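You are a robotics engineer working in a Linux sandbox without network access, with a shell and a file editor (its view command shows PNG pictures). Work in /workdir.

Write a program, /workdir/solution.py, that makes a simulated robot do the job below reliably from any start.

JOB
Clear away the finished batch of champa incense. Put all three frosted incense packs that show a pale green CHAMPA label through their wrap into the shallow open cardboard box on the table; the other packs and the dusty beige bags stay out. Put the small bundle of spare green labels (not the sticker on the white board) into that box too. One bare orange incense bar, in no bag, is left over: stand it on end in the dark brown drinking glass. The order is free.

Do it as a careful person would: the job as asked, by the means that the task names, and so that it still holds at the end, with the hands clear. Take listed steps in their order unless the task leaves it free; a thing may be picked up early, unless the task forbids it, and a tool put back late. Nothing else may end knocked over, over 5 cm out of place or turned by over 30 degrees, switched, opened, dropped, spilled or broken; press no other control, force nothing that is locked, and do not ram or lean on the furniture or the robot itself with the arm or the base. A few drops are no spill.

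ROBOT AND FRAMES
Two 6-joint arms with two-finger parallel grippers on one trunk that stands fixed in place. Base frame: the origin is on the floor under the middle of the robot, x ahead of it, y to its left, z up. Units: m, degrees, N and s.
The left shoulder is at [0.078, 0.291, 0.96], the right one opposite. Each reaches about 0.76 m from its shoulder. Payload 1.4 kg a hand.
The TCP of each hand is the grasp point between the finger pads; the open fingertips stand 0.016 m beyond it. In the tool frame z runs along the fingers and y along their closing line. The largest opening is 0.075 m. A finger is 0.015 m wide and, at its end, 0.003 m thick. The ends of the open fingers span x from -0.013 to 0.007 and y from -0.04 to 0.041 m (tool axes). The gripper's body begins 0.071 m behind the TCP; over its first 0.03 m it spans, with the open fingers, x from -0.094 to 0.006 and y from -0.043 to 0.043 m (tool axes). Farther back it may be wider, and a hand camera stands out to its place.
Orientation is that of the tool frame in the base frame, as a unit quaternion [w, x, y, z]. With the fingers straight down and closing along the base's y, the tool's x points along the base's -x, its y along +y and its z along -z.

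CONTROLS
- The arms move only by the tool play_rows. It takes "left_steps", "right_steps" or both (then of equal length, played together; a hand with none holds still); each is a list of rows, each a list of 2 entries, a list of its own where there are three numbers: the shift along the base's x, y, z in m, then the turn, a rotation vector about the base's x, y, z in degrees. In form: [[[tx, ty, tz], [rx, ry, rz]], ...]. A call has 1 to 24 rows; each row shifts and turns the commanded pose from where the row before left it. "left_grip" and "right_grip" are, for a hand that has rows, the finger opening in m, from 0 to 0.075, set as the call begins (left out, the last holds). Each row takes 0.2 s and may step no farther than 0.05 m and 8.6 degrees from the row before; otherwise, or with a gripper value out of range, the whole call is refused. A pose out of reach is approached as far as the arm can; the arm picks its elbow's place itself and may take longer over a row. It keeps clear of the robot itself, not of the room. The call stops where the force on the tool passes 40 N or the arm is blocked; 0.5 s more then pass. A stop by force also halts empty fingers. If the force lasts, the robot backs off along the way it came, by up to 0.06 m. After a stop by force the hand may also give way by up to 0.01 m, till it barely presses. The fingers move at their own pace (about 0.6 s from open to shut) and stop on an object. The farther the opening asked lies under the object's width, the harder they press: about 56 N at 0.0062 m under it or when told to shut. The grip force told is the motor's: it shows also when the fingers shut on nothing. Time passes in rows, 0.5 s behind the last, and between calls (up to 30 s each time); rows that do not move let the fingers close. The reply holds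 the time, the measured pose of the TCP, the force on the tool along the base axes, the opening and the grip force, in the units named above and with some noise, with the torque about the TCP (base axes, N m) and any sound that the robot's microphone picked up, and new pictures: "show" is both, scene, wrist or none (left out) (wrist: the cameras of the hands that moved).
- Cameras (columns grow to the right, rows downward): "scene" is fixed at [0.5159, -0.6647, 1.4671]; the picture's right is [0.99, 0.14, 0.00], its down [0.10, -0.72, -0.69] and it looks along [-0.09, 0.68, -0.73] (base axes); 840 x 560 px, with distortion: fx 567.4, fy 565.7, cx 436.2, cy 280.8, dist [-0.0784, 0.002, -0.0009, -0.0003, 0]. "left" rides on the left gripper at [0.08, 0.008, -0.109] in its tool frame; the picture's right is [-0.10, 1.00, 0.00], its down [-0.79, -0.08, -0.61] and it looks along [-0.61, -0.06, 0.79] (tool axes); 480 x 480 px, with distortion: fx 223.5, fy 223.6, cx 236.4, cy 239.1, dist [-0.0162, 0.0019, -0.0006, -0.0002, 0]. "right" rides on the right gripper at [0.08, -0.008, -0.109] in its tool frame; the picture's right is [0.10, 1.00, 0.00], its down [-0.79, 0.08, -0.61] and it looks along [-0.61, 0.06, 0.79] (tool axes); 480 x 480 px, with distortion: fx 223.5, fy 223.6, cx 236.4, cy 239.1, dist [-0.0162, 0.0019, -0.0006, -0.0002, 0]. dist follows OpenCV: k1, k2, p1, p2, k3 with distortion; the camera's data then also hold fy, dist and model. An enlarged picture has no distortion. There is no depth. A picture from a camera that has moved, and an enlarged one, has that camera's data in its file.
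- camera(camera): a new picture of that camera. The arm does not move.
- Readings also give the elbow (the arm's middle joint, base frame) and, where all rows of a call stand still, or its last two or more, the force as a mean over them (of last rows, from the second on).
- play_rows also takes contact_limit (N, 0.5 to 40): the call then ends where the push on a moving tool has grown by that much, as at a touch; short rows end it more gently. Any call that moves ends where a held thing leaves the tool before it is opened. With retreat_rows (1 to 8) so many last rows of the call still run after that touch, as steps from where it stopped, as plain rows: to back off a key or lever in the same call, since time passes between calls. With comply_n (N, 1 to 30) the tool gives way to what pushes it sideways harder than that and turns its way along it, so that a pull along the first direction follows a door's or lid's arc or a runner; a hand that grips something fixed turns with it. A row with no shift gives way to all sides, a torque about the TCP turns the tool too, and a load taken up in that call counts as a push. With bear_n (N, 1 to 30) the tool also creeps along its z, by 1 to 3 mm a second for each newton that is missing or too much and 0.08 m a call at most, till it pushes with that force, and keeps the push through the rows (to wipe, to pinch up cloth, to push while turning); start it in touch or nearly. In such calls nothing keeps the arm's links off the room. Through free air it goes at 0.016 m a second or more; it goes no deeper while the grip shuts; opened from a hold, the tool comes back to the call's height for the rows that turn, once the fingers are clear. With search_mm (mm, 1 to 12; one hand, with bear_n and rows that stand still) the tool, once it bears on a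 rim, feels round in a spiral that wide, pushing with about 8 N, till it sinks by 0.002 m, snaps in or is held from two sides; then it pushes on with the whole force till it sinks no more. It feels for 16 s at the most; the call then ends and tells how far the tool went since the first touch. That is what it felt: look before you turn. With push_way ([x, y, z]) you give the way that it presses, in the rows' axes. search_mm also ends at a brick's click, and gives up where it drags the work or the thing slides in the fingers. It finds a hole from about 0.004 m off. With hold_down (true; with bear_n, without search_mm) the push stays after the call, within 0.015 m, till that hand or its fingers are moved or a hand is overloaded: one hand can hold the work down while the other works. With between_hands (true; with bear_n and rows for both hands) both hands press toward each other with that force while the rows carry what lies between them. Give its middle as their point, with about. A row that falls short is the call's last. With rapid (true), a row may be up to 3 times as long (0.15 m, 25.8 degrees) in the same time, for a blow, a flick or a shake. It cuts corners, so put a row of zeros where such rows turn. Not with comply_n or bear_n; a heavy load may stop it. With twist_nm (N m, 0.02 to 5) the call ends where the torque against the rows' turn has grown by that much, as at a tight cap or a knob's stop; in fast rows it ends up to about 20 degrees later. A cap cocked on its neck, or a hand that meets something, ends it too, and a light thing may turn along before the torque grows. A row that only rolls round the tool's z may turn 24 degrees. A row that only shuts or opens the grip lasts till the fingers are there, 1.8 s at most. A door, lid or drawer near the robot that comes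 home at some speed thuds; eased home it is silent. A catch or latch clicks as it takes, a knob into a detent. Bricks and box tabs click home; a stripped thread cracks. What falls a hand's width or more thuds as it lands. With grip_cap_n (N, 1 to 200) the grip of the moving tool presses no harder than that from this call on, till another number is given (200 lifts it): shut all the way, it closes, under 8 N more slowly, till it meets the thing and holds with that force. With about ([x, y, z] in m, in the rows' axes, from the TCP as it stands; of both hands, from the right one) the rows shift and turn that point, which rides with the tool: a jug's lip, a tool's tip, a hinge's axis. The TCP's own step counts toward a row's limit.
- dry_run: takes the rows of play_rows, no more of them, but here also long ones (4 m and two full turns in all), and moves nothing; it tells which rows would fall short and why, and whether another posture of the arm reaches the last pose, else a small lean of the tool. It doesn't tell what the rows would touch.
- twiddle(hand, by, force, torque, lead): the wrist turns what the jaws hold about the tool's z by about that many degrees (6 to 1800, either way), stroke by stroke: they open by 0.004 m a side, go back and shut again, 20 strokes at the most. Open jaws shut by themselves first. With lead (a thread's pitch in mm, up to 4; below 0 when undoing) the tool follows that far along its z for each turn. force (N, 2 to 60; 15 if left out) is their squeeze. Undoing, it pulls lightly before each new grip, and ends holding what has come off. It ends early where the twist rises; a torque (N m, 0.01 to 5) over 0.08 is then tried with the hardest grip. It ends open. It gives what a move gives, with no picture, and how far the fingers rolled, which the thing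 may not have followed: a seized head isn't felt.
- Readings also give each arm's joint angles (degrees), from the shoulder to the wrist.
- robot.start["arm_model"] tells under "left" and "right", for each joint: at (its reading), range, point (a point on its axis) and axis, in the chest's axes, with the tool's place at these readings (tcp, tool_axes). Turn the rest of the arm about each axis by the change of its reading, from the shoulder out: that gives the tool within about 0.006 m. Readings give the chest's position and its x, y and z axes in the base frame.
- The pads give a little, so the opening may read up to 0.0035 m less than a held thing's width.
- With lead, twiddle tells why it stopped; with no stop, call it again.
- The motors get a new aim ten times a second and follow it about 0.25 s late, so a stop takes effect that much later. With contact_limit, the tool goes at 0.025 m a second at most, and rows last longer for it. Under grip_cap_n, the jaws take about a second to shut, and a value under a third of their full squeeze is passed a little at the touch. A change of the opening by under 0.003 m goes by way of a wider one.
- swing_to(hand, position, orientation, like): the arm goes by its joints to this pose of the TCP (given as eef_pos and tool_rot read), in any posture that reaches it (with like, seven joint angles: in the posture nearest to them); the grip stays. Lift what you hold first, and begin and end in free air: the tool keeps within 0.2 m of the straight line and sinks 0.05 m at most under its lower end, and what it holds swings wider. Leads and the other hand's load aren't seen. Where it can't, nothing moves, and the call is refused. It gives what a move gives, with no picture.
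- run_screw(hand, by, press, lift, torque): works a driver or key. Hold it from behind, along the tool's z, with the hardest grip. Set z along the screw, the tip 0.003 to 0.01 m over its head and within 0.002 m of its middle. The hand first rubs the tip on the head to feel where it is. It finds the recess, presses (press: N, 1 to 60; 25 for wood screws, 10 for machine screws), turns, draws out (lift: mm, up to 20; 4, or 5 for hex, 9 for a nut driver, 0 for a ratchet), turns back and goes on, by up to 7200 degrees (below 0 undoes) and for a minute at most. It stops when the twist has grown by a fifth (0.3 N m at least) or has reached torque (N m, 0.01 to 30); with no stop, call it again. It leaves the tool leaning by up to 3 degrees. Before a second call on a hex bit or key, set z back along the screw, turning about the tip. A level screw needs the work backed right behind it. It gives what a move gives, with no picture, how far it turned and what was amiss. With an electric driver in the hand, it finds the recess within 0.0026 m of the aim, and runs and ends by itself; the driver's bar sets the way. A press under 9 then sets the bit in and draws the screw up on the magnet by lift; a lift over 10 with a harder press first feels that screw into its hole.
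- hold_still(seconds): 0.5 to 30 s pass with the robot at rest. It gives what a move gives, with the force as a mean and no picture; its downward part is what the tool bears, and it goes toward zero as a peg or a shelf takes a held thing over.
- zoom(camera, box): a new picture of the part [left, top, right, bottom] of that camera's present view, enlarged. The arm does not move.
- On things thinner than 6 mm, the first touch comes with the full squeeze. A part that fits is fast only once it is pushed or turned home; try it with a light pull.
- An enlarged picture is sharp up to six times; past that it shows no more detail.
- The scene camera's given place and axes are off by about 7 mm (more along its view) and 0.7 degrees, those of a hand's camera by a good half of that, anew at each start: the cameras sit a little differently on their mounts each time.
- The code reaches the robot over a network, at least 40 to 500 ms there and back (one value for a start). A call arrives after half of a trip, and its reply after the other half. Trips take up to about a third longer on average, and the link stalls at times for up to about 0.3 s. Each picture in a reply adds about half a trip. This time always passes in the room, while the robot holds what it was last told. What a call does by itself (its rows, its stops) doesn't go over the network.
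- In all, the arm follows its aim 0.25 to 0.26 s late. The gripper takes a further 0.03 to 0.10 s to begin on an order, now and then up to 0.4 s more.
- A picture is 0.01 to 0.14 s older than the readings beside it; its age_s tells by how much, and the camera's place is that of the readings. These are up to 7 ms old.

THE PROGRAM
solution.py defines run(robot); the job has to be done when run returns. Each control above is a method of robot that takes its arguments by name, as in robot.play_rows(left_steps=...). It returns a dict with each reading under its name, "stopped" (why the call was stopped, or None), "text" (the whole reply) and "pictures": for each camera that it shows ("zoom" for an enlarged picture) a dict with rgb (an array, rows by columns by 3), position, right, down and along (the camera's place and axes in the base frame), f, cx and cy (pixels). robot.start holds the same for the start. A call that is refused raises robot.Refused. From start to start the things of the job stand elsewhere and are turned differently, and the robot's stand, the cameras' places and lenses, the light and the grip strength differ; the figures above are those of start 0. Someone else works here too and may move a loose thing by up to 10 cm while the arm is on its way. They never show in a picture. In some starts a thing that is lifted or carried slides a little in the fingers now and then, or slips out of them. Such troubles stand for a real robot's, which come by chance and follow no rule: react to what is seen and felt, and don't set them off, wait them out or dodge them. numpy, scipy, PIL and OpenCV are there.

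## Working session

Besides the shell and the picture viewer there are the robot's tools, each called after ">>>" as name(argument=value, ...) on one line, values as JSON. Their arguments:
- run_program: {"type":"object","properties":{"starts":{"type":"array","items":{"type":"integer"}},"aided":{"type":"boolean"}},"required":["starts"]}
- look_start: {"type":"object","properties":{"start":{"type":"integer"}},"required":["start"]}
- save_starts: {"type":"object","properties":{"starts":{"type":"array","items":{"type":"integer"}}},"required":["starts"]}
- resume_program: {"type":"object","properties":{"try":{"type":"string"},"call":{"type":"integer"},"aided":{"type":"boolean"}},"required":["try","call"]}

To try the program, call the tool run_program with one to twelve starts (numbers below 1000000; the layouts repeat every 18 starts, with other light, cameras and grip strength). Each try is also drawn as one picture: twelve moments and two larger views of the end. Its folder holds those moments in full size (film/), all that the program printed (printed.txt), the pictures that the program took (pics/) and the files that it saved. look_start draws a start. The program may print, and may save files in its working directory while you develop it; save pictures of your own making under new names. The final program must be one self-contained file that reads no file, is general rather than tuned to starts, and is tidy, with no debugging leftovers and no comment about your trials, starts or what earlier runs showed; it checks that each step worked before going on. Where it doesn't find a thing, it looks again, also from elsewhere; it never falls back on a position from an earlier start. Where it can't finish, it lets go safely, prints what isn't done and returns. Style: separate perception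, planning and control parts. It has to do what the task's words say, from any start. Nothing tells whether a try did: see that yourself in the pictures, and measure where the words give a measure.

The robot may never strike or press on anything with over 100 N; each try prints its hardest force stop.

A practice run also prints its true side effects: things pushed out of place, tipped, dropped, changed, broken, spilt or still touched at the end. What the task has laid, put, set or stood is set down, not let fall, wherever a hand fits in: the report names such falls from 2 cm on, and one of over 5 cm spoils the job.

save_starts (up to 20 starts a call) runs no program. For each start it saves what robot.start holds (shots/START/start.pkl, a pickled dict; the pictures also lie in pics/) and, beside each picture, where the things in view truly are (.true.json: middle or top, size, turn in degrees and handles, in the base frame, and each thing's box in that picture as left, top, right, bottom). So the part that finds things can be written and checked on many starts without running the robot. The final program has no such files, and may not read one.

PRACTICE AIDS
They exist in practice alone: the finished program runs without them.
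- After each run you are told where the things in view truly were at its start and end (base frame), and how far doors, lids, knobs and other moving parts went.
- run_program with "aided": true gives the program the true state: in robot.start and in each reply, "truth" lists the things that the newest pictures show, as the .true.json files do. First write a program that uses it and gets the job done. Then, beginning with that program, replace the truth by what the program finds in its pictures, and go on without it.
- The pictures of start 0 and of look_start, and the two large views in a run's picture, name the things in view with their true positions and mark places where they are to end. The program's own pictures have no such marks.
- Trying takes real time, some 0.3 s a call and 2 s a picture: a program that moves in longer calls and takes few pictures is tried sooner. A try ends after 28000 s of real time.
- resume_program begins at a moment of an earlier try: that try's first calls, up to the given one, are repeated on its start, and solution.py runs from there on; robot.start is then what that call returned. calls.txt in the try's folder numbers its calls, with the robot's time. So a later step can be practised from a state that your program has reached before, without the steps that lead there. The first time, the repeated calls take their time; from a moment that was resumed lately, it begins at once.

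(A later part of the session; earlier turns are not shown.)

```bash
cd /workdir; cat src/40_planning.py
```

```text
# ======================================================================================
# Planning: clearances, grasps, goals and routes
# ======================================================================================

@dataclass(frozen=True)
class Action:
    """A push, or a carry to the thing's goal ("put") or to a handier place ("shift").

    Poses are (position, axes).  `grasp` is the tool's pose in the frame of the thing, whose
    origin is the middle of its underside; `goal` is that frame's pose at the end.
    """
    kind: str
    thing: Thing
    hand: str
    grasp: tuple
    width: float                             # of the thing between the fingers
    opening: float
    goal: tuple
    cost: float
    hover: float                             # how high over the thing the hand comes and leaves

    @property
    def outcome(self):
        """The thing as it lies at the goal."""
        position, axes = self.goal
        heading = np.arctan2(axes[1, 0], axes[0, 0])
        return replace(self.thing, centre=position[:2], heading=heading, foot=position[2], tilt=0.0)


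JOINT_LIMITS = np.array([(-100, 110), (-50, 105), (36, 155), (-82, 83), (20, 160), (-112, 112)]).T * DEG
JOINT_COMFORT = np.array([(-70, 80), (-30, 85), (52, 130), (-68, 72), (45, 135), (-90, 90)]).T * DEG
POSTS = ((0.0, 0.0, 0.06), (0.06, 0.3, 0.07), (0.06, -0.3, 0.07))      # the trunk and the arms' feet
HOVER = {"table": 0.07, "box": 0.10, "glass": 0.175}                   # heights of the straight moves
RELEASE_SLACK = 0.005
PUSH_OPENING = 0.008
WORST_COST = 20.0


def compose(outer, inner):
    """A pose given in the frame of another one, in the base frame."""
    return outer[0] + (outer[1] @ inner[0][..., None])[..., 0], outer[1] @ inner[1]


def raised(pose, height):
    return pose[0] + np.asarray(height)[..., None] * UP, pose[1]


def pick_out(poses, index):
    return poses[0][index], poses[1][index]


def table_of(*values):
    """Every combination of the values, as one array for each."""
    return np.array(list(itertools.product(*values)), float).T


def outline(size):
    """Points round and along the underside of a block, in its own frame."""
    along = np.linspace(-0.5, 0.5, int(size[0] / 0.02) + 2) * size[0]
    return np.array([(x, y, 0.0) for x in along for y in (-size[1] / 2, 0, size[1] / 2)])


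def hand_shape():
    """Spheres on a shut hand: x, y, z, radius, and the side of the finger that each rides on."""
    spheres = []
    for side, z in itertools.product((-1, 1), (0.016, 0.008, 0.0, -0.01, -0.02, -0.03, -0.04, -0.048, -0.055)):
        low, high, thickness = (np.interp(-z, -FINGER_SECTIONS[:, 0], FINGER_SECTIONS[:, k]) for k in (1, 2, 3))
        for x in np.linspace(low, high, int((high - low) / 0.03) + 2):
            spheres += [(x, side * y, z, 0.0, side) for y in ((0.0, thickness) if z >= 0 else (thickness,))]
    spheres += [(x, y, -0.085, 0.012, 0) for x in (-0.086, -0.058, -0.03, -0.002) for y in (-0.04, 0, 0.04)]
    spheres += [(-0.044, 0, -0.12, 0.035, 0), (-0.044, 0, -0.166, 0.07, 0), (-0.044, 0, -0.24, 0.055, 0),
                (0.03, 0, -0.122, 0.014, 0), (0.058, 0, -0.122, 0.014, 0), (*HAND_CAMERA, 0.024, 0)]
    return np.array(spheres)


HAND_SHAPE = hand_shape()


def hand_points(pose, opening):
    local = HAND_SHAPE[:, :3] + np.asarray(opening)[..., None, None] / 2 * HAND_SHAPE[:, 4:] * [0, 1, 0]
    return pose[0][..., None, :] + local @ np.swapaxes(pose[1], -1, -2)


def held_points(action):
    """The outline of a held thing in the tool frame."""
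    return (outline(action.thing.size) - action.grasp[0]) @ action.grasp[1]


def joint_cost(joints):
    """Nothing in comfort, one for each joint at its limit, and no end beyond it or out of reach."""
    strain = np.maximum(((joints[..., None, :] - JOINT_COMFORT) / (JOINT_LIMITS - JOINT_COMFORT)).max(-2), 0)
    return np.where((strain <= 1).all(-1), (strain ** 2).sum(-1), np.inf)


class Room:
    """The things on the table as layers: each a raster of distances, a height and a wanted gap."""

    GRID = Grid.over((-0.08, 0.9, -0.6, 0.6), 0.002)
    FLAT, CLUTTER, BOWLS, BOX, GLASS, POSTS, EDGE, BOXED, TABLE, STAND = range(10)
    WANTED = np.array([0.007, 0.007, 0.025, 0.025, 0.045, 0.03, 0.008, 0.02, 0.025, 0.043], np.float32)
    COSTLY = np.array([0.001, 0.001, 0.014, 0.013, 0.025, 0.015, 0.002, 0.008, 0.011, 0.032], np.float32)
    MOST = np.array([5, 4] + [np.inf] * 4 + [4] + [np.inf] * 3, np.float32)
    TAPE_REACH = 0.014                       # bits of clear, sticky tape hang on the table's edge

    def __init__(self, scene, without=None, picking=False):
        places = self.GRID.places()
        flat = [thing for thing in scene.loose if thing is not without]
        flat += scene.boxed if picking else []

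        def nearest(things):
            return np.min([thing.outside(places) for thing in things if thing] + [np.ones(self.GRID.shape)], 0)

        def top(things, least):
            return max([thing.top for thing in things if thing] + [TABLE_Z + least])

        taken = scene.clutter.taken_at(places)
        clutter = (ndimage.distance_transform_edt(~taken) - ndimage.distance_transform_edt(taken)) * self.GRID.step
        filled = all(thing.kind != "bar" for thing in scene.loose)
        posts = np.min([np.linalg.norm(places - post[:2], axis=-1) - post[2] for post in POSTS], 0)
        layers = [(nearest(flat), top(flat, 0.014)), (clutter, TABLE_Z + 0.022),
                  (nearest(scene.bowls), top(scene.bowls, 0) + 0.002),
                  (np.abs(nearest([scene.box]) + BOX_WALL / 2) - BOX_WALL / 2, top([scene.box], 0)),
                  (nearest([scene.glass]) - 0.012 * filled, top([scene.glass], 0.175 * filled)),
                  (posts, SHOULDER[2] + 0.04),
                  (np.abs(places[..., 0] - scene.edge) - self.TAPE_REACH, TABLE_Z + 0.012),
                  (nearest(scene.boxed), top(scene.boxed, 0)), (-np.ones(self.GRID.shape), TABLE_Z),
                  (np.maximum(places[..., 0] - STAND_EDGE, np.abs(places[..., 1]) - STAND_SIDE), STAND_TOP)]
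        self.distances = np.dstack([distance for distance, _ in layers]).astype(np.float32)
        self.tops = np.array([height for _, height in layers], np.float32)

    def gaps(self, points):
        """The distance of each point from each layer."""
        cells = np.clip(np.rint(self.GRID.cell(points)).astype(int), 0, np.array(self.GRID.shape) - 1)
        beside = self.distances[cells[..., 0], cells[..., 1]]
        above = points[..., 2:].astype(np.float32) - self.tops
        return np.where((beside > 0) & (above > 0), np.hypot(beside, above), np.maximum(beside, above))

    def price(self, gaps):
        """The cost of the least gaps to the layers: nothing where wanted, one where costly."""
        lack = np.maximum(self.WANTED - gaps, 0) / (self.WANTED - self.COSTLY)
        return np.minimum(lack ** 3, self.MOST).sum(-1)

    def hand_gaps(self, pose, opening, touching):
        """A hand's least gaps.

        If `touching`, its fingers may meet the table and what is boxed; that also makes its height
        so sure that less room will do above a bowl than beside it.
        """
        points, radii = hand_points(pose, opening), HAND_SHAPE[:, 3:4].astype(np.float32)
        gaps = self.gaps(points) - radii
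        if touching:
            gaps[..., HAND_SHAPE[:, 4] != 0, self.BOXED:self.STAND] = 1
            above = (points - radii)[..., 2] - self.tops[self.BOWLS]
            gaps[..., self.BOWLS] = np.maximum(gaps[..., self.BOWLS], 2.5 * above)
        return gaps.min(-2)


def finger_poses(places, heading, pitch, roll=0.0):
    """Tool poses whose fingertips stand on the table at the places of a thing's frame."""
    axes = tool_axes(heading, pitch, roll)
    tips = np.array([(x, 0, z) for z, *ends, _ in FINGER_SECTIONS[:2] for x in ends])
    position = at_height(places, 0) - axes @ [-0.002, 0, 0.009]
    position[:, 2] = -(axes[:, 2] @ tips.T).min(1)
    return position, axes


@dataclass(frozen=True)
class Grasps:
    """Ways to pinch a thing: the tool's poses in its frame, the widths pinched, and their costs."""
    poses: tuple
    widths: np.ndarray
    costs: np.ndarray

    # For each kind the distances from its middle with their costs, and degrees of (skew, side lean).
    OFFSETS = {"pack": {0.0: 0.0, 0.012: 0.1, 0.024: 0.4, 0.034: 1.0}, "bundle": {0.0: 0.0, 0.007: 0.5},
               "bar": {0.0: 0.0, 0.03: 0.05, 0.058: 0.1, 0.064: 0.3, 0.07: 1.0}}
    SLANTS = {"pack": ((0, 7),), "bundle": ((9, 0), (18, 0)), "bar": ((0, 11), (0, 20))}

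    @classmethod
    def of(cls, thing, plain=False):
        offsets = cls.OFFSETS[thing.kind]
        slants = [(0, 0)] + [(s * a, s * b) for a, b in cls.SLANTS[thing.kind] for s in (-1, 1) if not plain]
        offset, quarter, pitch, slant = table_of(
            sorted({*offsets, *(-o for o in offsets)}), range(0, 4, 1 if thing.kind == "bundle" else 2),
            np.arange(-21, 52, 3 if thing.kind == "bundle" and not plain else 6), range(len(slants)))
        skew, roll = np.array(slants)[slant.astype(int)].T * DEG
        heading = quarter * np.pi / 2
        costs = np.array([offsets[abs(o)] for o in offset]) + (pitch / 55) ** 2 + (skew / 0.3) ** 2 + np.abs(roll)
        widths = np.where(quarter % 2, *thing.size[:2]) + 0.016 * np.abs(skew)
        return cls(finger_poses(offset[:, None] * unit(heading), heading + skew, pitch * DEG, roll), widths, costs)

    def some(self, index):
        return Grasps(pick_out(self.poses, index), self.widths[index], self.costs[index])


def level_poses(places, headings, foot):
    return at_height(places, foot), turn(headings[:, None] * UP)


def outlines(poses, size):
    return poses[0][:, None] + outline(size) @ np.swapaxes(poses[1], -1, -2)


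def box_goals(scene, room, thing):
    """Poses in the box and their costs: clear of the walls, and beside the others if it can be."""
    box, long = scene.box, thing.kind == "pack"
    along, across, angle = table_of(np.linspace(-1, 1, 3) * (0.014 if long else 0.06),
                                    np.linspace(-1, 1, 7) * 0.046, np.arange(0, 360, 10 if long else 15) * DEG)
    poses = level_poses(box.centre + np.c_[along, across] @ box.axes, box.heading + angle, BOX_FLOOR)
    points = outlines(poses, thing.size)
    walls = np.where(np.arange(len(room.tops)) == room.BOX, -box.outside(points).max(1, keepdims=True) - BOX_WALL, 1)
    lane = 0.046 if len(scene.boxed) < 2 else 0.0
    cost = room.price(walls) + long * (np.abs(wrap(angle, np.pi)) + 12 * np.abs(np.abs(across) - lane))
    crowded = np.zeros(len(cost))
    for other in scene.boxed + [other for other in scene.loose if other is not thing]:
        gap = other.outside(points).min(1)
        crowded = np.maximum(crowded, np.clip((0.012 - gap) / 0.012, 0, 1))
        poses[0][:, 2] = np.maximum(poses[0][:, 2], (gap < 0.002) * other.top)
    cost += 0.8 * crowded + 20 * (poses[0][:, 2] - BOX_FLOOR)
    keep = np.argsort(cost)[:300]
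    return pick_out(poses, keep), cost[keep]


def glass_goals(scene, bar):
    """Poses of the bar on end in the glass, better where the hand does not hide it."""
    heading, end, lean = table_of(np.arange(0, 360, 8) * DEG, (-1, 1), np.array([-4, 0, 4, 8]) * DEG)
    ahead = at_height(unit(heading), 0)
    up = np.cos(lean)[:, None] * UP + np.sin(lean)[:, None] * ahead
    back = np.sin(lean)[:, None] * UP - np.cos(lean)[:, None] * ahead
    length = end[:, None] * up
    foot = at_height(scene.glass.centre, GLASS_FLOOR) - 0.04 * lean[:, None] * ahead
    middle = foot + bar.size[0] / 2 * up - bar.size[2] / 2 * back
    sight = scene.viewpoint[:2] - scene.glass.centre
    behind = np.clip(-unit(heading) @ sight / np.linalg.norm(sight) - 0.5, 0, 0.35) / 0.35
    return (middle, np.stack([length, np.cross(back, length), back], -1)), (lean / 0.14) ** 2 + behind


def rests_safely(scene, centres, ends):
    """Whether a thing with these middles and outlines is well on the table and off the robot."""
    return (centres[..., 0] > scene.edge + 0.035) & (ends[..., 0].min(-1) > STAND_EDGE + 0.015)


def table_goals(scene, room, thing, count=360):
    """Free places on the table, in the scene camera's sight, where a thing may be laid down."""
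    random = np.random.default_rng(0)
    places = random.uniform((scene.edge + 0.04, -0.35), (0.62, 0.36), (12000, 2))
    poses = level_poses(places, random.uniform(0, 2 * np.pi, len(places)), TABLE_Z)
    points = outlines(poses, thing.size)
    gaps = room.gaps(points).min(1) - 0.014
    gaps[:, room.BOXED:] = 1
    cost = room.price(gaps)
    free = (cost < 1.5) & rests_safely(scene, places, points) & (scene.box.outside(places) > 0)
    keep = np.flatnonzero(free)[:count]
    return pick_out(poses, keep), cost[keep] + 2 * scene.out_of_sight(points[keep, ::4]).mean(1)


class Planner:
    """Chooses the next action.

    `offsets` tell for each arm how its joints differ from their readings, and `setbacks` are the
    hands and tool poses at which something has gone wrong.
    """

    ORDER = {"bar": 0.0, "pack": 2.5, "bundle": 6.0}
    DETOUR, SETBACK = 1.2, 1.0
    # For each kind the ways of a push from its length, how far it may go, and the tool's skews and side leans.
    PUSHES = {"pack": ((0, 180), (0.08, 0.1, 0.12, 0.14), range(0, 360, 90), (0,)),
              "bundle": (range(0, 360, 30), (0.04, 0.07), range(0, 360, 15), (-30, -15, 0, 15, 30))}

    def __init__(self, scene, offsets, setbacks):
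        self.scene, self.offsets, self.setbacks = scene, offsets, setbacks

    def next_action(self):
        options = [action for thing in self.scene.loose for action in self._options(thing)
                   if action.cost < WORST_COST]
        return min(options, default=None, key=lambda action: action.cost + self._rank(action.thing))

    def new_goal(self, action, kinds):
        """Where to go with a thing that is already held: the best goal for these kinds of carry."""
        room = Room(self.scene, action.thing)
        held = Grasps(pick_out(action.grasp, None), np.array([action.width]), np.zeros(1))
        for kind in kinds:
            goals, cost, hover = (self._final_goals if kind == "put" else self._table_goals)(room, action.thing)
            cost = cost + self._laying(room, action.hand, goals, held, hover)[:, 0]
            if (cost < WORST_COST).any():
                return replace(action, kind=kind, goal=pick_out(goals, cost.argmin()), cost=cost.min())
        return None

    def lookout(self, place):
        """A hand and its pose for looking down on a place of the table."""
        room = Room(self.scene)
        z, short, heading, pitch = table_of((0.96, 1.0), (0.0, 0.05, 0.1, 0.2), np.arange(-90, 91, 15) * DEG,
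                                            np.arange(-10, 31, 10) * DEG)
        poses = (at_height(place - (short + 0.2 * np.tan(pitch))[:, None] * unit(heading), z),
                 tool_axes(heading, pitch))
        costs = np.array([self._standing(room, hand, poses, MAX_OPENING, 0.0) for hand in HANDS])
        costs += 10 * short + 5 * (z - 0.96) + pitch ** 2 + 0.1 * heading ** 2
        hand, best = np.unravel_index(costs.argmin(), costs.shape)
        return HANDS[hand], pick_out(poses, best)

    def _rank(self, thing):
        """What was dropped may lie on other things and goes first; once it has been missed, it goes last."""
        if thing.fallen:
            return 10.0 if self.scene.misses else -4.0
        return self.ORDER[thing.kind]

    def _options(self, thing):
        room, plain = Room(self.scene, thing), Grasps.of(thing, plain=True)
        around = Room(self.scene, thing, picking=True) if thing.foot > TABLE_Z else room
        picks = {hand: self._good_picks(around, hand, thing) for hand in HANDS}

        def carries(kind, goals, goal_costs, hover):
            for hand, (grasps, openings) in picks.items():
                costs = self._laying(room, hand, goals, grasps, hover) + goal_costs[:, None]
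                if np.isfinite(costs).any():
                    goal, grasp = np.unravel_index(costs.argmin(), costs.shape)
                    yield Action(kind, thing, hand, pick_out(grasps.poses, grasp), float(grasps.widths[grasp]),
                                 float(openings[grasp]), pick_out(goals, goal), float(costs.min()),
                                 self._hover(thing))

        goals, goal_costs, hover = self._final_goals(room, thing)
        options = list(carries("put", goals, goal_costs, hover))
        puts = {hand: (self._laying(room, hand, goals, plain, hover) + goal_costs[:, None]).min(0) for hand in HANDS}
        least = min(costs.min() for costs in puts.values())
        if any(action.cost < least + self.DETOUR for action in options):
            return options
        spots, spot_costs, hover = self._table_goals(room, thing)
        onward = np.min([(self._laying(room, hand, spots, replace(plain, costs=puts[hand]), hover)).min(1)
                         for hand in HANDS], 0)
        options += carries("shift", spots, spot_costs + onward + self.DETOUR, hover)
        if thing.kind in self.PUSHES and thing.foot == TABLE_Z:
            options += self._pushes(room, thing, least + 2 * self.DETOUR)
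        return options

    def _hover(self, thing):
        return HOVER["box" if self.scene.box.outside(thing.spine()).min() < 0 else "table"]

    def _final_goals(self, room, thing):
        if thing.kind == "bar":
            return (*glass_goals(self.scene, thing), HOVER["glass"])
        return (*box_goals(self.scene, room, thing), HOVER["box"])

    def _table_goals(self, room, thing):
        return (*table_goals(self.scene, room, thing), HOVER["table"])

    def _standing(self, room, hand, poses, opening, hover):
        """The cost of coming straight down into each of the tool poses."""
        cost = np.maximum(*(joint_cost(arm_joints(hand, *raised(poses, height)) - self.offsets[hand])
                            for height in (0.0, hover)))
        for position, axes in (pose for which, pose in self.setbacks if which == hand):
            apart = ((poses[0] - position) ** 2).sum(-1) / 0.04 ** 2 + ((poses[1] - axes) ** 2).sum((-1, -2)) / 0.5
            cost = cost + self.SETBACK * np.exp(-apart)
        opening = np.broadcast_to(opening, cost.shape)
        reached = np.argwhere(np.isfinite(cost))
        for first in range(0, len(reached), 1000):
            some = tuple(reached[first:first + 1000].T)
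            cost[some] += room.price(room.hand_gaps(pick_out(poses, some), opening[some], touching=True))
        return cost

    def _picking(self, room, hand, thing, grasps):
        """For each grasp its cost where the thing lies, and the opening to come down with."""
        poses = compose(thing.frame, grasps.poses)
        openings = np.minimum(grasps.widths + 2 * np.array([[0.016], [0.011], [0.008], [0.005]]), MAX_OPENING)
        costs = np.array([self._standing(room, hand, poses, opening, self._hover(thing)) for opening in openings])
        upper_tip = (openings + grasps.widths) / 2 * poses[1][:, 2, 1]
        costs += grasps.costs + (0.01 / (openings - grasps.widths)) ** 3 + (upper_tip / 0.005) ** 2
        return costs.min(0), openings[costs.argmin(0), np.arange(len(grasps.widths))]

    def _good_picks(self, room, hand, thing):
        """The grasps worth a closer look, with their openings."""
        grasps = Grasps.of(thing)
        costs, openings = self._picking(room, hand, thing, grasps)
        good = np.argsort(costs)[:min(250, (costs < min(costs.min() + 2.5, WORST_COST)).sum())]
        return replace(grasps, costs=costs).some(good), openings[good]

    def _laying(self, room, hand, goals, grasps, hover):
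        """The cost of each goal (rows) with each grasp (columns)."""
        poses = compose(pick_out(goals, np.s_[:, None]), grasps.poses)
        return self._standing(room, hand, poses, grasps.widths + 2 * RELEASE_SLACK, hover) + grasps.costs

    def _pushes(self, room, thing, onward):
        """Ways to slide a thing out of a tight place, with the fingertips on the table behind it."""
        whole, plain = Room(self.scene), Grasps.of(thing, plain=True)
        ways, distances, skews, rolls = self.PUSHES[thing.kind]
        touching = sum(other is not thing and other.outside(thing.spine()).min() < thing.size[1] / 2 + 0.012
                       for other in self.scene.loose)
        gap, skew, pitch, roll = table_of((0.018, 0.026), skews, range(0, 56, 5), rolls)
        awkward = (pitch / 55) ** 2 + (roll / 30) ** 2 + (wrap(skew, 90) / 60) ** 2 + (skew % 180 == 90) * 0.5
        options = []
        for way, distance in itertools.product(np.array(ways) * DEG, distances):
            ahead = unit(thing.heading + way)
            moved = replace(thing, centre=thing.centre + distance * ahead)
            if not rests_safely(self.scene, moved.centre, moved.corners()):
                continue
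            swept = level_poses(thing.centre + np.outer((0.6, 1), distance * ahead), np.full(2, thing.heading), TABLE_Z)
            lane = room.gaps(outlines(swept, (thing.size[0], thing.size[1] - 0.026))).min((0, 1))
            lane[room.EDGE:] = 1
            later = min(self._picking(room, hand, moved, plain)[0].min() for hand in HANDS)
            later += 2 * self.scene.out_of_sight(moved.spine()).mean()
            shared = onward + room.price(lane) + later + 3 * distance - 0.5 * touching + wrap(way, np.pi / 2) ** 2
            behind = np.abs(unit(way)) @ thing.size[:2] / 2 + gap
            fingers = finger_poses(np.outer(-behind, unit(way)), way + skew * DEG, pitch * DEG, roll * DEG)
            start = compose(thing.frame, fingers)
            travel = (distance + gap - 0.004)[:, None] * at_height(ahead, 0)
            for hand in HANDS if shared < WORST_COST else ():
                cost = shared + awkward + np.max([self._standing(
                    whole if share == 0 else room, hand, (start[0] + share * travel, start[1]), PUSH_OPENING,
                    HOVER["table"]) for share in (0, 0.33, 0.67, 1)], 0)
                best = cost.argmin()
                end = replace(thing, centre=thing.centre + travel[best, :2])
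                options.append(Action("push", thing, hand, pick_out(fingers, best), 0.0, PUSH_OPENING,
                                      end.frame, float(cost[best]), HOVER["table"]))
        return options


def straight(hand, first, second, count=12):
    """The joint angles along a straight line from one tool pose to another."""
    shares = np.linspace(0, 1, count + 1)[:, None]
    return arm_joints(hand, first[0] + shares * (second[0] - first[0]),
                      turn(shares * turn_between(first[1], second[1])) @ first[1])


def find_route(room, hand, start, goal, offsets, opening, held=None):
    """A short path of joint angles that keeps the hand, and what it holds, well clear of things."""
    random = np.random.default_rng(0)
    shares = np.linspace(0, 1, 40)[:, None]
    bezier = np.hstack([(1 - shares) ** 3, 3 * shares * (1 - shares) ** 2, 3 * shares ** 2 * (1 - shares), shares ** 3])
    margin = 0.018 * np.minimum(1, 8 * np.minimum(shares, 1 - shares))
    best = between(start, goal, 4)
    for spread in (16 * DEG, 10 * DEG, 5 * DEG, 3 * DEG):
        noise = random.normal(0, spread, (80, 4, 6)) * random.random((80, 1, 1))
        noise += random.normal(0, spread, (80, 4, 1)) * [0, -1, 0, 1, 0, 0]
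        noise[0] = noise[:, 0] = noise[:, 3] = 0
        paths = bezier @ (best + noise)
        position, axes = arm_pose(hand, paths)
        gaps = room.hand_gaps((position, axes), opening, touching=False)
        if held is not None:
            load = room.gaps(position[..., None, :] + held @ np.swapaxes(axes, -1, -2)).min(-2)
            load[..., room.STAND] += 0.025
            gaps = np.minimum(gaps, load)
        gaps[..., :room.BOWLS] -= 0.012
        risk = room.price(gaps - margin) + np.minimum(joint_cost(paths - offsets), 20)
        length = np.linalg.norm(np.diff(paths, axis=1), axis=-1).sum(1)
        best = best + noise[np.argmin(4 * risk.mean(1) + 0.5 * risk.max(1) + 0.5 * length)]
    return bezier @ best
```

>>> run_program(starts=[171,172,173,174,175,176,177,178,179,180,181,182])

```text
start 171: the program ran to its end; ended at 440 s after 147 calls; force stops 0; side effects: none; picture: runs/023_start171/film.png
truly, at the start (base frame, m): incense bar middle [0.42, 0.02, 0.755], turned -90.0 degrees; tumbler top [0.607, -0.058, 0.754], turned -11.0 degrees; incense pack middle [0.335, 0.074, 0.757], turned -85.0 degrees; order box top [0.457, -0.269, 0.754], turned -89.0 degrees; incense pack middle [0.436, 0.151, 0.758], turned -97.0 degrees; bundle of champa labels middle [0.589, 0.148, 0.755], turned 16.0 degrees; incense pack middle [0.422, 0.192, 0.757], turned -97.0 degrees; tape strip middle [0.25, 0.035, 0.75], turned -90.0 degrees; tape strip middle [0.25, -0.021, 0.75], turned -84.0 degrees; incense pack middle [0.415, 0.263, 0.757], turned -107.0 degrees; open order box middle [0.457, -0.269, 0.785], turned -89.0 degrees; label slip middle [0.479, 0.065, 0.751]; incense pack middle [0.419, 0.302, 0.763], turned -106.0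 degrees; incense pack middle [0.415, 0.342, 0.761], turned -106.0 degrees; dark brown glass tumbler middle [0.607, -0.058, 0.813], turned -11.0 degrees; sealed bundle of cellophane bags middle [0.404, 0.421, 0.752]
truly, at the end (base frame, m): incense bar middle [0.615, -0.07, 0.839], turned 90.0 degrees; tumbler top [0.607, -0.058, 0.754], turned -11.0 degrees; incense pack middle [0.456, -0.298, 0.761], turned -90.0 degrees; order box top [0.457, -0.272, 0.754], turned -89.0 degrees; incense pack middle [0.456, -0.239, 0.762], turned 90.0 degrees; bundle of champa labels middle [0.46, -0.314, 0.773], turned -90.0 degrees; incense pack middle [0.459, -0.269, 0.776], turned 91.0 degrees; packing tape roll middle [0.387, -0.471, 0.774], turned -90.0 degrees; new cellophane bag middle [0.399, 0.427, 0.755]; sealed bundle of cellophane bags middle [0.404, 0.421, 0.752]; incense pack middle [0.415, 0.342, 0.761], turned -106.0 degrees; incense pack middle [0.419, 0.302, 0.763], turned -106.0 degrees; crumpled empty bag middle [0.459, 0.482, 0.757]; incense pack middle [0.415, 0.263, 0.757], turned -107.0 degrees; open order box middle [0.457, -0.272, 0.785], turned -89.0 degrees; new cellophane bag middle [0.438, -0.675, 0.75]

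start 172: the program ran to its end; ended at 344 s after 112 calls; force stops 1, the hardest at 40 N; side effects: none; picture: runs/023_start172/film.png
truly, at the start (base frame, m): incense bar middle [0.298, 0.075, 0.755], turned -63.0 degrees; tumbler top [0.561, -0.059, 0.754], turned -168.0 degrees; incense pack middle [0.378, 0.165, 0.757], turned -96.0 degrees; order box top [0.33, -0.123, 0.754], turned -79.0 degrees; incense pack middle [0.386, 0.201, 0.758], turned -97.0 degrees; bundle of champa labels middle [0.602, 0.2, 0.755], turned 70.0 degrees; incense pack middle [0.372, 0.242, 0.757], turned -97.0 degrees; open order box middle [0.33, -0.123, 0.785], turned -79.0 degrees; tape strip middle [0.2, 0.029, 0.75], turned -84.0 degrees; tape strip middle [0.2, 0.085, 0.75], turned -90.0 degrees; label slip middle [0.429, 0.115, 0.751]; incense pack middle [0.365, 0.313, 0.757], turned -107.0 degrees; incense pack middle [0.369, 0.352, 0.763], turned -106.0 degrees; incense pack middle [0.365, 0.392, 0.761], turned -106.0 degrees; dark brown glass tumbler middle [0.561, -0.059, 0.813], turned -168.0 degrees; small steel bowl middle [0.56, 0.288, 0.77], turned -90.0 degrees
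truly, at the end (base frame, m): incense bar middle [0.573, -0.066, 0.839], turned -155.0 degrees; tumbler top [0.561, -0.059, 0.754], turned -168.0 degrees; incense pack middle [0.321, -0.091, 0.761], turned -80.0 degrees; order box top [0.331, -0.123, 0.754], turned -79.0 degrees; incense pack middle [0.345, -0.148, 0.762], turned 102.0 degrees; bundle of champa labels middle [0.344, -0.177, 0.771], turned 53.0 degrees; incense pack middle [0.319, -0.085, 0.774], turned -83.0 degrees; packing tape roll middle [0.337, -0.421, 0.774], turned -90.0 degrees; new cellophane bag middle [0.349, 0.477, 0.755]; sealed bundle of cellophane bags middle [0.354, 0.471, 0.752]; incense pack middle [0.365, 0.392, 0.761], turned -106.0 degrees; incense pack middle [0.369, 0.352, 0.763], turned -106.0 degrees; crumpled empty bag middle [0.348, 0.602, 0.762]; incense pack middle [0.365, 0.313, 0.757], turned -107.0 degrees; crumpled empty bag middle [0.409, 0.532, 0.757]; new cellophane bag middle [0.388, -0.625, 0.75]
Another try is needed: stopped in row 4 (left hand): the force on the tool passed its limit at 40 N (the readings are from after the stop).

start 173: the program ran to its end; ended at 375 s after 134 calls; force stops 0; side effects: none; picture: runs/023_start173/film.png
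truly, at the start (base frame, m): incense bar middle [0.381, 0.067, 0.755], turned -127.0 degrees; tumbler top [0.618, -0.021, 0.754], turned -12.0 degrees; incense pack middle [0.428, 0.165, 0.757], turned -96.0 degrees; order box top [0.356, -0.165, 0.754], turned -100.0 degrees; incense pack middle [0.436, 0.201, 0.758], turned -97.0 degrees; bundle of champa labels middle [0.657, 0.192, 0.755], turned 178.0 degrees; incense pack middle [0.422, 0.242, 0.757], turned -97.0 degrees; tape strip middle [0.25, 0.029, 0.75], turned -84.0 degrees; tape strip middle [0.25, 0.085, 0.75], turned -90.0 degrees; open order box middle [0.356, -0.165, 0.785], turned -100.0 degrees; incense pack middle [0.415, 0.313, 0.757], turned -107.0 degrees; label slip middle [0.479, 0.115, 0.751]; incense pack middle [0.419, 0.352, 0.763], turned -106.0 degrees; incense pack middle [0.415, 0.392, 0.761], turned -106.0 degrees; dark brown glass tumbler middle [0.618, -0.021, 0.813], turned -12.0 degrees; sealed bundle of cellophane bags middle [0.404, 0.471, 0.752]
truly, at the end (base frame, m): incense bar middle [0.625, -0.02, 0.839], turned 89.0 degrees; tumbler top [0.618, -0.021, 0.754], turned -12.0 degrees; incense pack middle [0.347, -0.129, 0.761], turned -100.0 degrees; order box top [0.356, -0.165, 0.754], turned -100.0 degrees; incense pack middle [0.355, -0.162, 0.775], turned -100.0 degrees; bundle of champa labels middle [0.369, -0.123, 0.773], turned 79.0 degrees; incense pack middle [0.351, -0.191, 0.761], turned -99.0 degrees; packing tape roll middle [0.387, -0.421, 0.774], turned -90.0 degrees; new cellophane bag middle [0.399, 0.477, 0.755]; incense pack middle [0.415, 0.392, 0.761], turned -106.0 degrees; sealed bundle of cellophane bags middle [0.404, 0.471, 0.752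]; incense pack middle [0.419, 0.352, 0.763], turned -106.0 degrees; incense pack middle [0.415, 0.313, 0.757], turned -107.0 degrees; crumpled empty bag middle [0.398, 0.602, 0.762]; crumpled empty bag middle [0.459, 0.532, 0.757]; new cellophane bag middle [0.438, -0.625, 0.75]

start 174: the program ran to its end; ended at 383 s after 150 calls; force stops 0; side effects: none; picture: runs/023_start174/film.png
truly, at the start (base frame, m): incense bar middle [0.396, 0.025, 0.755], turned -115.0 degrees; tumbler top [0.673, -0.054, 0.754], turned -27.0 degrees; incense pack middle [0.478, 0.115, 0.757], turned -96.0 degrees; order box top [0.443, -0.171, 0.754], turned -88.0 degrees; incense pack middle [0.486, 0.151, 0.758], turned -97.0 degrees; bundle of champa labels middle [0.616, 0.063, 0.755], turned 44.0 degrees; incense pack middle [0.472, 0.192, 0.757], turned -97.0 degrees; open order box middle [0.443, -0.171, 0.785], turned -88.0 degrees; incense pack middle [0.465, 0.263, 0.757], turned -107.0 degrees; incense pack middle [0.469, 0.302, 0.763], turned -106.0 degrees; label slip middle [0.529, 0.065, 0.751]; incense pack middle [0.465, 0.342, 0.761], turned -106.0 degrees
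truly, at the end (base frame, m): incense bar middle [0.679, -0.053, 0.839], turned 73.0 degrees; incense pack middle [0.458, -0.138, 0.761], turned -88.0 degrees; order box top [0.443, -0.17, 0.754], turned -88.0 degrees; incense pack middle [0.446, -0.197, 0.762], turned 93.0 degrees; bundle of champa labels middle [0.402, -0.165, 0.787], turned -15.0 degrees; incense pack middle [0.446, -0.174, 0.776], turned 94.0 degrees; packing tape roll middle [0.437, -0.471, 0.774], turned -90.0 degrees; new cellophane bag middle [0.449, 0.427, 0.755]; sealed bundle of cellophane bags middle [0.454, 0.421, 0.752]; crumpled empty bag middle [0.448, 0.552, 0.762]; incense pack middle [0.465, 0.342, 0.761], turned -106.0 degrees; incense pack middle [0.469, 0.302, 0.763], turned -106.0 degrees; crumpled empty bag middle [0.509, 0.482, 0.757]; incense pack middle [0.465, 0.263, 0.757], turned -107.0 degrees; open order box middle [0.443, -0.17, 0.785], turned -88.0 degrees; new cellophane bag middle [0.488, -0.675, 0.75]
Another try is needed: it has slipped from the fingers.

start 175: the program ran to its end; ended at 284 s after 98 calls; force stops 0; side effects: none; picture: runs/023_start175/film.png
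truly, at the start (base frame, m): incense bar middle [0.371, 0.032, 0.755], turned -90.0 degrees; tumbler top [0.597, -0.093, 0.754], turned 38.0 degrees; incense pack middle [0.428, 0.115, 0.757], turned -96.0 degrees; order box top [0.413, -0.128, 0.754], turned 4.0 degrees; incense pack middle [0.436, 0.152, 0.758], turned -97.0 degrees; bundle of champa labels middle [0.555, 0.046, 0.755], turned -71.0 degrees; incense pack middle [0.422, 0.192, 0.757], turned -97.0 degrees; tape strip middle [0.25, 0.035, 0.75], turned -90.0 degrees; tape strip middle [0.25, -0.021, 0.75], turned -84.0 degrees; open order box middle [0.413, -0.128, 0.785], turned 4.0 degrees; label slip middle [0.479, 0.065, 0.751]; incense pack middle [0.415, 0.263, 0.757], turned -107.0 degrees; incense pack middle [0.419, 0.302, 0.763], turned -106.0 degrees; incense pack middle [0.415, 0.342, 0.761], turned -106.0 degrees; dark brown glass tumbler middle [0.597, -0.093, 0.813], turned 38.0 degrees; sealed bundle of cellophane bags middle [0.404, 0.421, 0.752]
truly, at the end (base frame, m): incense bar middle [0.599, -0.092, 0.839], turned 100.0 degrees; incense pack middle [0.379, -0.118, 0.761], turned -176.0 degrees; order box top [0.413, -0.128, 0.754], turned 4.0 degrees; incense pack middle [0.417, -0.131, 0.771], turned -176.0 degrees; bundle of champa labels middle [0.397, -0.134, 0.779], turned -1.0 degrees; incense pack middle [0.445, -0.11, 0.761], turned -176.0 degrees; packing tape roll middle [0.387, -0.471, 0.774], turned -90.0 degrees; new cellophane bag middle [0.399, 0.427, 0.755]; sealed bundle of cellophane bags middle [0.404, 0.421, 0.752]; crumpled empty bag middle [0.398, 0.553, 0.762]; incense pack middle [0.415, 0.342, 0.761], turned -106.0 degrees; incense pack middle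 [0.419, 0.302, 0.763], turned -106.0 degrees; crumpled empty bag middle [0.459, 0.482, 0.757]; incense pack middle [0.415, 0.263, 0.757], turned -107.0 degrees; new cellophane bag middle [0.438, -0.675, 0.75]; mobile phone middle [0.525, -0.565, 0.754], turned -82.0 degrees

start 176: the program ran to its end; ended at 357 s after 121 calls; force stops 0; side effects: none; picture: runs/023_start176/film.png
truly, at the start (base frame, m): incense bar middle [0.368, 0.106, 0.755], turned -91.0 degrees; incense pack middle [0.428, 0.165, 0.757], turned -96.0 degrees; order box top [0.44, -0.144, 0.754], turned 180.0 degrees; incense pack middle [0.436, 0.202, 0.758], turned -97.0 degrees; bundle of champa labels middle [0.52, 0.038, 0.755], turned -98.0 degrees; incense pack middle [0.422, 0.242, 0.757], turned -97.0 degrees; tape strip middle [0.25, 0.085, 0.75], turned -90.0 degrees; tape strip middle [0.25, 0.029, 0.75], turned -84.0 degrees; open order box middle [0.44, -0.144, 0.785], turned 180.0 degrees; label slip middle [0.479, 0.115, 0.75]; incense pack middle [0.415, 0.313, 0.757], turned -107.0 degrees; incense pack middle [0.419, 0.352, 0.763], turned -106.0 degrees; incense pack middle [0.415, 0.392, 0.761], turned -106.0 degrees; dark brown glass tumbler middle [0.615, -0.016, 0.813], turned -80.0 degrees; small steel bowl middle [0.61, 0.288, 0.77], turned -90.0 degrees; packing tape roll middle [0.387, -0.421, 0.774], turned -90.0 degrees
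truly, at the end (base frame, m): incense bar middle [0.62, -0.017, 0.839], turned -115.0 degrees; incense pack middle [0.413, -0.125, 0.761], turned 180.0 degrees; order box top [0.444, -0.145, 0.754], turned 180.0 degrees; incense pack middle [0.464, -0.143, 0.762], turned 176.0 degrees; bundle of champa labels middle [0.46, -0.207, 0.776], turned 0.0 degrees; incense pack middle [0.415, -0.123, 0.774], turned 176.0 degrees; packing tape roll middle [0.387, -0.421, 0.774], turned -90.0 degrees; incense pack middle [0.415, 0.392, 0.761], turned -106.0 degrees; incense pack middle [0.419, 0.352, 0.763], turned -106.0 degrees; incense pack middle [0.415, 0.313, 0.757], turned -107.0 degrees; new cellophane bag middle [0.438, -0.625, 0.75]; mobile phone middle [0.525, -0.515, 0.754], turned -82.0 degrees; new cellophane bag middle [0.438, -0.705, 0.75]; open order box middle [0.444, -0.145, 0.785], turned 180.0 degrees; tape strip middle [0.25, 0.085, 0.75], turned -90.0 degrees

start 177: the program ran to its end; ended at 386 s after 135 calls; force stops 0; side effects: none; picture: runs/023_start177/film.png
truly, at the start (base frame, m): incense bar middle [0.495, 0.011, 0.755], turned 82.0 degrees; tumbler top [0.677, -0.083, 0.754], turned -152.0 degrees; incense pack middle [0.478, 0.115, 0.757], turned -96.0 degrees; order box top [0.406, -0.238, 0.754], turned -11.0 degrees; incense pack middle [0.486, 0.151, 0.758], turned -97.0 degrees; bundle of champa labels middle [0.659, 0.144, 0.755], turned 24.0 degrees; incense pack middle [0.472, 0.192, 0.757], turned -97.0 degrees; open order box middle [0.406, -0.238, 0.785], turned -11.0 degrees; tape strip middle [0.3, 0.035, 0.75], turned -90.0 degrees; tape strip middle [0.3, -0.021, 0.75], turned -84.0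 degrees; incense pack middle [0.465, 0.263, 0.757], turned -107.0 degrees; incense pack middle [0.469, 0.302, 0.763], turned -106.0 degrees; label slip middle [0.529, 0.065, 0.751]; incense pack middle [0.465, 0.342, 0.761], turned -106.0 degrees; sealed bundle of cellophane bags middle [0.454, 0.421, 0.752]; new cellophane bag middle [0.449, 0.427, 0.755]
truly, at the end (base frame, m): incense bar middle [0.682, -0.079, 0.839], turned -89.0 degrees; tumbler top [0.677, -0.083, 0.754], turned -152.0 degrees; incense pack middle [0.441, -0.242, 0.761], turned 168.0 degrees; order box top [0.407, -0.238, 0.754], turned -11.0 degrees; incense pack middle [0.377, -0.249, 0.762], turned 168.0 degrees; bundle of champa labels middle [0.394, -0.178, 0.782], turned -14.0 degrees; incense pack middle [0.414, -0.248, 0.775], turned 166.0 degrees; packing tape roll middle [0.437, -0.471, 0.774], turned -90.0 degrees; incense pack middle [0.465, 0.342, 0.761], turned -106.0 degrees; open order box middle [0.407, -0.238, 0.785], turned -11.0 degrees; incense pack middle [0.469, 0.302, 0.763], turned -106.0 degrees; incense pack middle [0.465, 0.263, 0.757], turned -107.0 degrees; new cellophane bag middle [0.488, -0.675, 0.75]; mobile phone middle [0.575, -0.565, 0.754], turned -82.0 degrees

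start 178: the program ran to its end; ended at 435 s after 166 calls; force stops 0; side effects: none; picture: runs/023_start178/film.png
truly, at the start (base frame, m): incense bar middle [0.406, 0.079, 0.755], turned 94.0 degrees; tumbler top [0.638, -0.094, 0.754], turned 174.0 degrees; incense pack middle [0.428, 0.165, 0.757], turned -96.0 degrees; order box top [0.445, -0.099, 0.754], turned 11.0 degrees; incense pack middle [0.436, 0.201, 0.758], turned -97.0 degrees; bundle of champa labels middle [0.582, 0.188, 0.755], turned -35.0 degrees; incense pack middle [0.422, 0.242, 0.757], turned -97.0 degrees; tape strip middle [0.25, 0.085, 0.75], turned -90.0 degrees; tape strip middle [0.25, 0.029, 0.75], turned -84.0 degrees; open order box middle [0.445, -0.099, 0.785], turned 11.0 degrees; incense pack middle [0.415, 0.313, 0.757], turned -107.0 degrees; incense pack middle [0.419, 0.352, 0.763], turned -106.0 degrees; label slip middle [0.479, 0.115, 0.751]; incense pack middle [0.415, 0.392, 0.761], turned -106.0 degrees; sealed bundle of cellophane bags middle [0.404, 0.471, 0.752]; new cellophane bag middle [0.399, 0.477, 0.755]
truly, at the end (base frame, m): incense bar middle [0.648, -0.091, 0.839], turned -89.0 degrees; tumbler top [0.638, -0.094, 0.754], turned 174.0 degrees; incense pack middle [0.41, -0.092, 0.761], turned -170.0 degrees; order box top [0.445, -0.099, 0.754], turned 11.0 degrees; incense pack middle [0.449, -0.091, 0.768], turned -171.0 degrees; bundle of champa labels middle [0.395, -0.053, 0.773], turned -177.0 degrees; incense pack middle [0.49, -0.096, 0.761], turned 9.0 degrees; packing tape roll middle [0.387, -0.421, 0.774], turned -90.0 degrees; new cellophane bag middle [0.399, 0.477, 0.755]; sealed bundle of cellophane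 bags middle [0.404, 0.471, 0.752]; incense pack middle [0.415, 0.392, 0.761], turned -106.0 degrees; incense pack middle [0.419, 0.352, 0.763], turned -106.0 degrees; incense pack middle [0.415, 0.313, 0.757], turned -107.0 degrees; new cellophane bag middle [0.438, -0.625, 0.75]; mobile phone middle [0.525, -0.515, 0.754], turned -82.0 degrees; new cellophane bag middle [0.438, -0.705, 0.75]
Another try is needed: it has slipped from the fingers.

start 179: the program ran to its end; ended at 337 s after 123 calls; force stops 0; side effects: none; picture: runs/023_start179/film.png
truly, at the start (base frame, m): incense bar middle [0.375, 0.012, 0.755], turned -110.0 degrees; tumbler top [0.63, -0.128, 0.754], turned -55.0 degrees; incense pack middle [0.428, 0.115, 0.757], turned -96.0 degrees; order box top [0.395, -0.252, 0.754], turned -99.0 degrees; incense pack middle [0.436, 0.151, 0.758], turned -97.0 degrees; bundle of champa labels middle [0.566, 0.065, 0.755], turned 66.0 degrees; incense pack middle [0.422, 0.192, 0.757], turned -97.0 degrees; tape strip middle [0.25, 0.035, 0.75], turned -90.0 degrees; open order box middle [0.395, -0.252, 0.785], turned -99.0 degrees; label slip middle [0.479, 0.065, 0.751]; incense pack middle [0.415, 0.263, 0.757], turned -107.0 degrees; incense pack middle [0.419, 0.302, 0.763], turned -106.0 degrees; dark brown glass tumbler middle [0.63, -0.128, 0.813], turned -55.0 degrees; incense pack middle [0.415, 0.342, 0.761], turned -106.0 degrees; packing tape roll middle [0.387, -0.471, 0.774], turned -90.0 degrees
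truly, at the end (base frame, m): incense bar middle [0.643, -0.124, 0.839], turned 75.0 degrees; incense pack middle [0.384, -0.213, 0.761], turned -99.0 degrees; order box top [0.396, -0.25, 0.754], turned -99.0 degrees; incense pack middle [0.395, -0.279, 0.762], turned 80.0 degrees; bundle of champa labels middle [0.354, -0.195, 0.773], turned 3.0 degrees; incense pack middle [0.385, -0.248, 0.776], turned 83.0 degrees; packing tape roll middle [0.387, -0.471, 0.774], turned -90.0 degrees; new cellophane bag middle [0.399, 0.427, 0.755]; sealed bundle of cellophane bags middle [0.404, 0.421, 0.752]; crumpled empty bag middle [0.398, 0.552, 0.762]; incense pack middle [0.415, 0.342, 0.761], turned -106.0 degrees; incense pack middle [0.419, 0.302, 0.763], turned -106.0 degrees; crumpled empty bag middle [0.459, 0.482, 0.757]; open order box middle [0.396, -0.25, 0.785], turned -99.0 degrees; incense pack middle [0.415, 0.263, 0.757], turned -107.0 degrees; new cellophane bag middle [0.438, -0.675, 0.75]
Another try is needed: it has slipped from the fingers.

start 180: the program ran to its end; ended at 389 s after 137 calls; force stops 0; side effects: none; picture: runs/023_start180/film.png
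truly, at the start (base frame, m): incense bar middle [0.47, 0.02, 0.755], turned -90.0 degrees; tumbler top [0.627, -0.043, 0.754], turned -157.0 degrees; incense pack middle [0.362, 0.083, 0.757], turned 84.0 degrees; order box top [0.414, -0.216, 0.754], turned -19.0 degrees; incense pack middle [0.486, 0.151, 0.758], turned -97.0 degrees; bundle of champa labels middle [0.686, 0.141, 0.755], turned 19.0 degrees; incense pack middle [0.472, 0.192, 0.757], turned -97.0 degrees; tape strip middle [0.3, 0.035, 0.75], turned -90.0 degrees; open order box middle [0.414, -0.216, 0.785], turned -19.0 degrees; tape strip middle [0.3, -0.021, 0.75], turned -84.0 degrees; incense pack middle [0.465, 0.263, 0.757], turned -107.0 degrees; label slip middle [0.529, 0.065, 0.751]; incense pack middle [0.469, 0.302, 0.763], turned -106.0 degrees; dark brown glass tumbler middle [0.627, -0.043, 0.813], turned -157.0 degrees; incense pack middle [0.465, 0.342, 0.761], turned -106.0 degrees; packing tape roll middle [0.437, -0.471, 0.774], turned -90.0 degrees
truly, at the end (base frame, m): incense bar middle [0.639, -0.039, 0.839], turned 92.0 degrees; tumbler top [0.627, -0.043, 0.754], turned -157.0 degrees; incense pack middle [0.451, -0.227, 0.761], turned 158.0 degrees; order box top [0.414, -0.216, 0.754], turned -19.0 degrees; incense pack middle [0.382, -0.202, 0.762], turned 159.0 degrees; bundle of champa labels middle [0.406, -0.217, 0.779], turned -23.0 degrees; incense pack middle [0.418, -0.226, 0.769], turned 158.0 degrees; packing tape roll middle [0.437, -0.471, 0.774], turned -90.0 degrees; new cellophane bag middle [0.449, 0.427, 0.755]; sealed bundle of cellophane bags middle [0.454, 0.421, 0.752]; incense pack middle [0.465, 0.342, 0.761], turned -106.0 degrees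; open order box middle [0.414, -0.216, 0.785], turned -19.0 degrees; incense pack middle [0.469, 0.302, 0.763], turned -106.0 degrees; incense pack middle [0.465, 0.263, 0.757], turned -107.0 degrees; new cellophane bag middle [0.488, -0.675, 0.75]; mobile phone middle [0.575, -0.565, 0.754], turned -82.0 degrees

start 181: the program ran to its end; ended at 345 s after 125 calls; force stops 0; side effects: none; picture: runs/023_start181/film.png
truly, at the start (base frame, m): incense bar middle [0.382, 0.004, 0.755], turned 78.0 degrees; tumbler top [0.61, -0.081, 0.754], turned 108.0 degrees; incense pack middle [0.428, 0.115, 0.757], turned -96.0 degrees; order box top [0.38, -0.164, 0.754], turned 97.0 degrees; incense pack middle [0.436, 0.152, 0.758], turned -97.0 degrees; bundle of champa labels middle [0.624, 0.135, 0.755], turned 121.0 degrees; incense pack middle [0.422, 0.192, 0.757], turned -97.0 degrees; tape strip middle [0.25, -0.021, 0.75], turned -84.0 degrees; open order box middle [0.38, -0.164, 0.785], turned 97.0 degrees; tape strip middle [0.25, 0.035, 0.75], turned -90.0 degrees; incense pack middle [0.415, 0.263, 0.757], turned -107.0 degrees; incense pack middle [0.419, 0.302, 0.763], turned -106.0 degrees; incense pack middle [0.415, 0.342, 0.761], turned -106.0 degrees; label slip middle [0.479, 0.065, 0.751]; sealed bundle of cellophane bags middle [0.404, 0.421, 0.752]; new cellophane bag middle [0.399, 0.427, 0.755]
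truly, at the end (base frame, m): incense bar middle [0.595, -0.076, 0.836], turned -97.0 degrees; tumbler top [0.61, -0.081, 0.754], turned 108.0 degrees; incense pack middle [0.377, -0.131, 0.761], turned 97.0 degrees; order box top [0.38, -0.166, 0.754], turned 97.0 degrees; incense pack middle [0.39, -0.191, 0.762], turned 97.0 degrees; bundle of champa labels middle [0.454, -0.165, 0.789], turned 21.0 degrees; incense pack middle [0.397, -0.19, 0.777], turned 94.0 degrees; packing tape roll middle [0.387, -0.471, 0.774], turned -90.0 degrees; new cellophane bag middle [0.399, 0.427, 0.755]; sealed bundle of cellophane bags middle [0.404, 0.421, 0.752]; crumpled empty bag middle [0.398, 0.553, 0.762]; incense pack middle [0.415, 0.342, 0.761], turned -106.0 degrees; incense pack middle [0.419, 0.302, 0.763], turned -106.0 degrees; crumpled empty bag middle [0.459, 0.482, 0.757]; incense pack middle [0.415, 0.263, 0.757], turned -107.0 degrees; open order box middle [0.38, -0.166, 0.785], turned 97.0 degrees

start 182: the program ran to its end; ended at 366 s after 114 calls; force stops 0; side effects: none; picture: runs/023_start182/film.png
truly, at the start (base frame, m): incense bar middle [0.376, 0.066, 0.755], turned 102.0 degrees; tumbler top [0.562, -0.054, 0.754], turned 102.0 degrees; incense pack middle [0.333, 0.128, 0.757], turned 91.0 degrees; order box top [0.357, -0.158, 0.754], turned 166.0 degrees; incense pack middle [0.436, 0.202, 0.758], turned -97.0 degrees; bundle of champa labels middle [0.598, 0.204, 0.755], turned 106.0 degrees; incense pack middle [0.422, 0.242, 0.757], turned -97.0 degrees; open order box middle [0.357, -0.158, 0.785], turned 166.0 degrees; tape strip middle [0.25, 0.085, 0.75], turned -90.0 degrees; tape strip middle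 [0.25, 0.029, 0.75], turned -84.0 degrees; label slip middle [0.479, 0.115, 0.751]; incense pack middle [0.415, 0.313, 0.757], turned -107.0 degrees; incense pack middle [0.419, 0.352, 0.763], turned -106.0 degrees; dark brown glass tumbler middle [0.562, -0.054, 0.813], turned 102.0 degrees; incense pack middle [0.415, 0.392, 0.761], turned -106.0 degrees; small steel bowl middle [0.61, 0.288, 0.77], turned -90.0 degrees
truly, at the end (base frame, m): incense bar middle [0.573, -0.058, 0.839], turned 26.0 degrees; tumbler top [0.562, -0.054, 0.754], turned 102.0 degrees; incense pack middle [0.387, -0.158, 0.761], turned 165.0 degrees; order box top [0.36, -0.159, 0.754], turned 166.0 degrees; incense pack middle [0.33, -0.156, 0.762], turned 165.0 degrees; bundle of champa labels middle [0.309, -0.091, 0.768], turned 75.0 degrees; incense pack middle [0.357, -0.151, 0.776], turned 165.0 degrees; packing tape roll middle [0.387, -0.421, 0.774], turned -90.0 degrees; new cellophane bag middle [0.399, 0.477, 0.755]; sealed bundle of cellophane bags middle [0.404, 0.471, 0.752]; incense pack middle [0.415, 0.392, 0.761], turned -106.0 degrees; incense pack middle [0.419, 0.352, 0.763], turned -106.0 degrees; crumpled empty bag middle [0.398, 0.603, 0.762]; incense pack middle [0.415, 0.313, 0.757], turned -107.0 degrees; crumpled empty bag middle [0.459, 0.532, 0.757]; new cellophane bag middle [0.438, -0.625, 0.75]
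```

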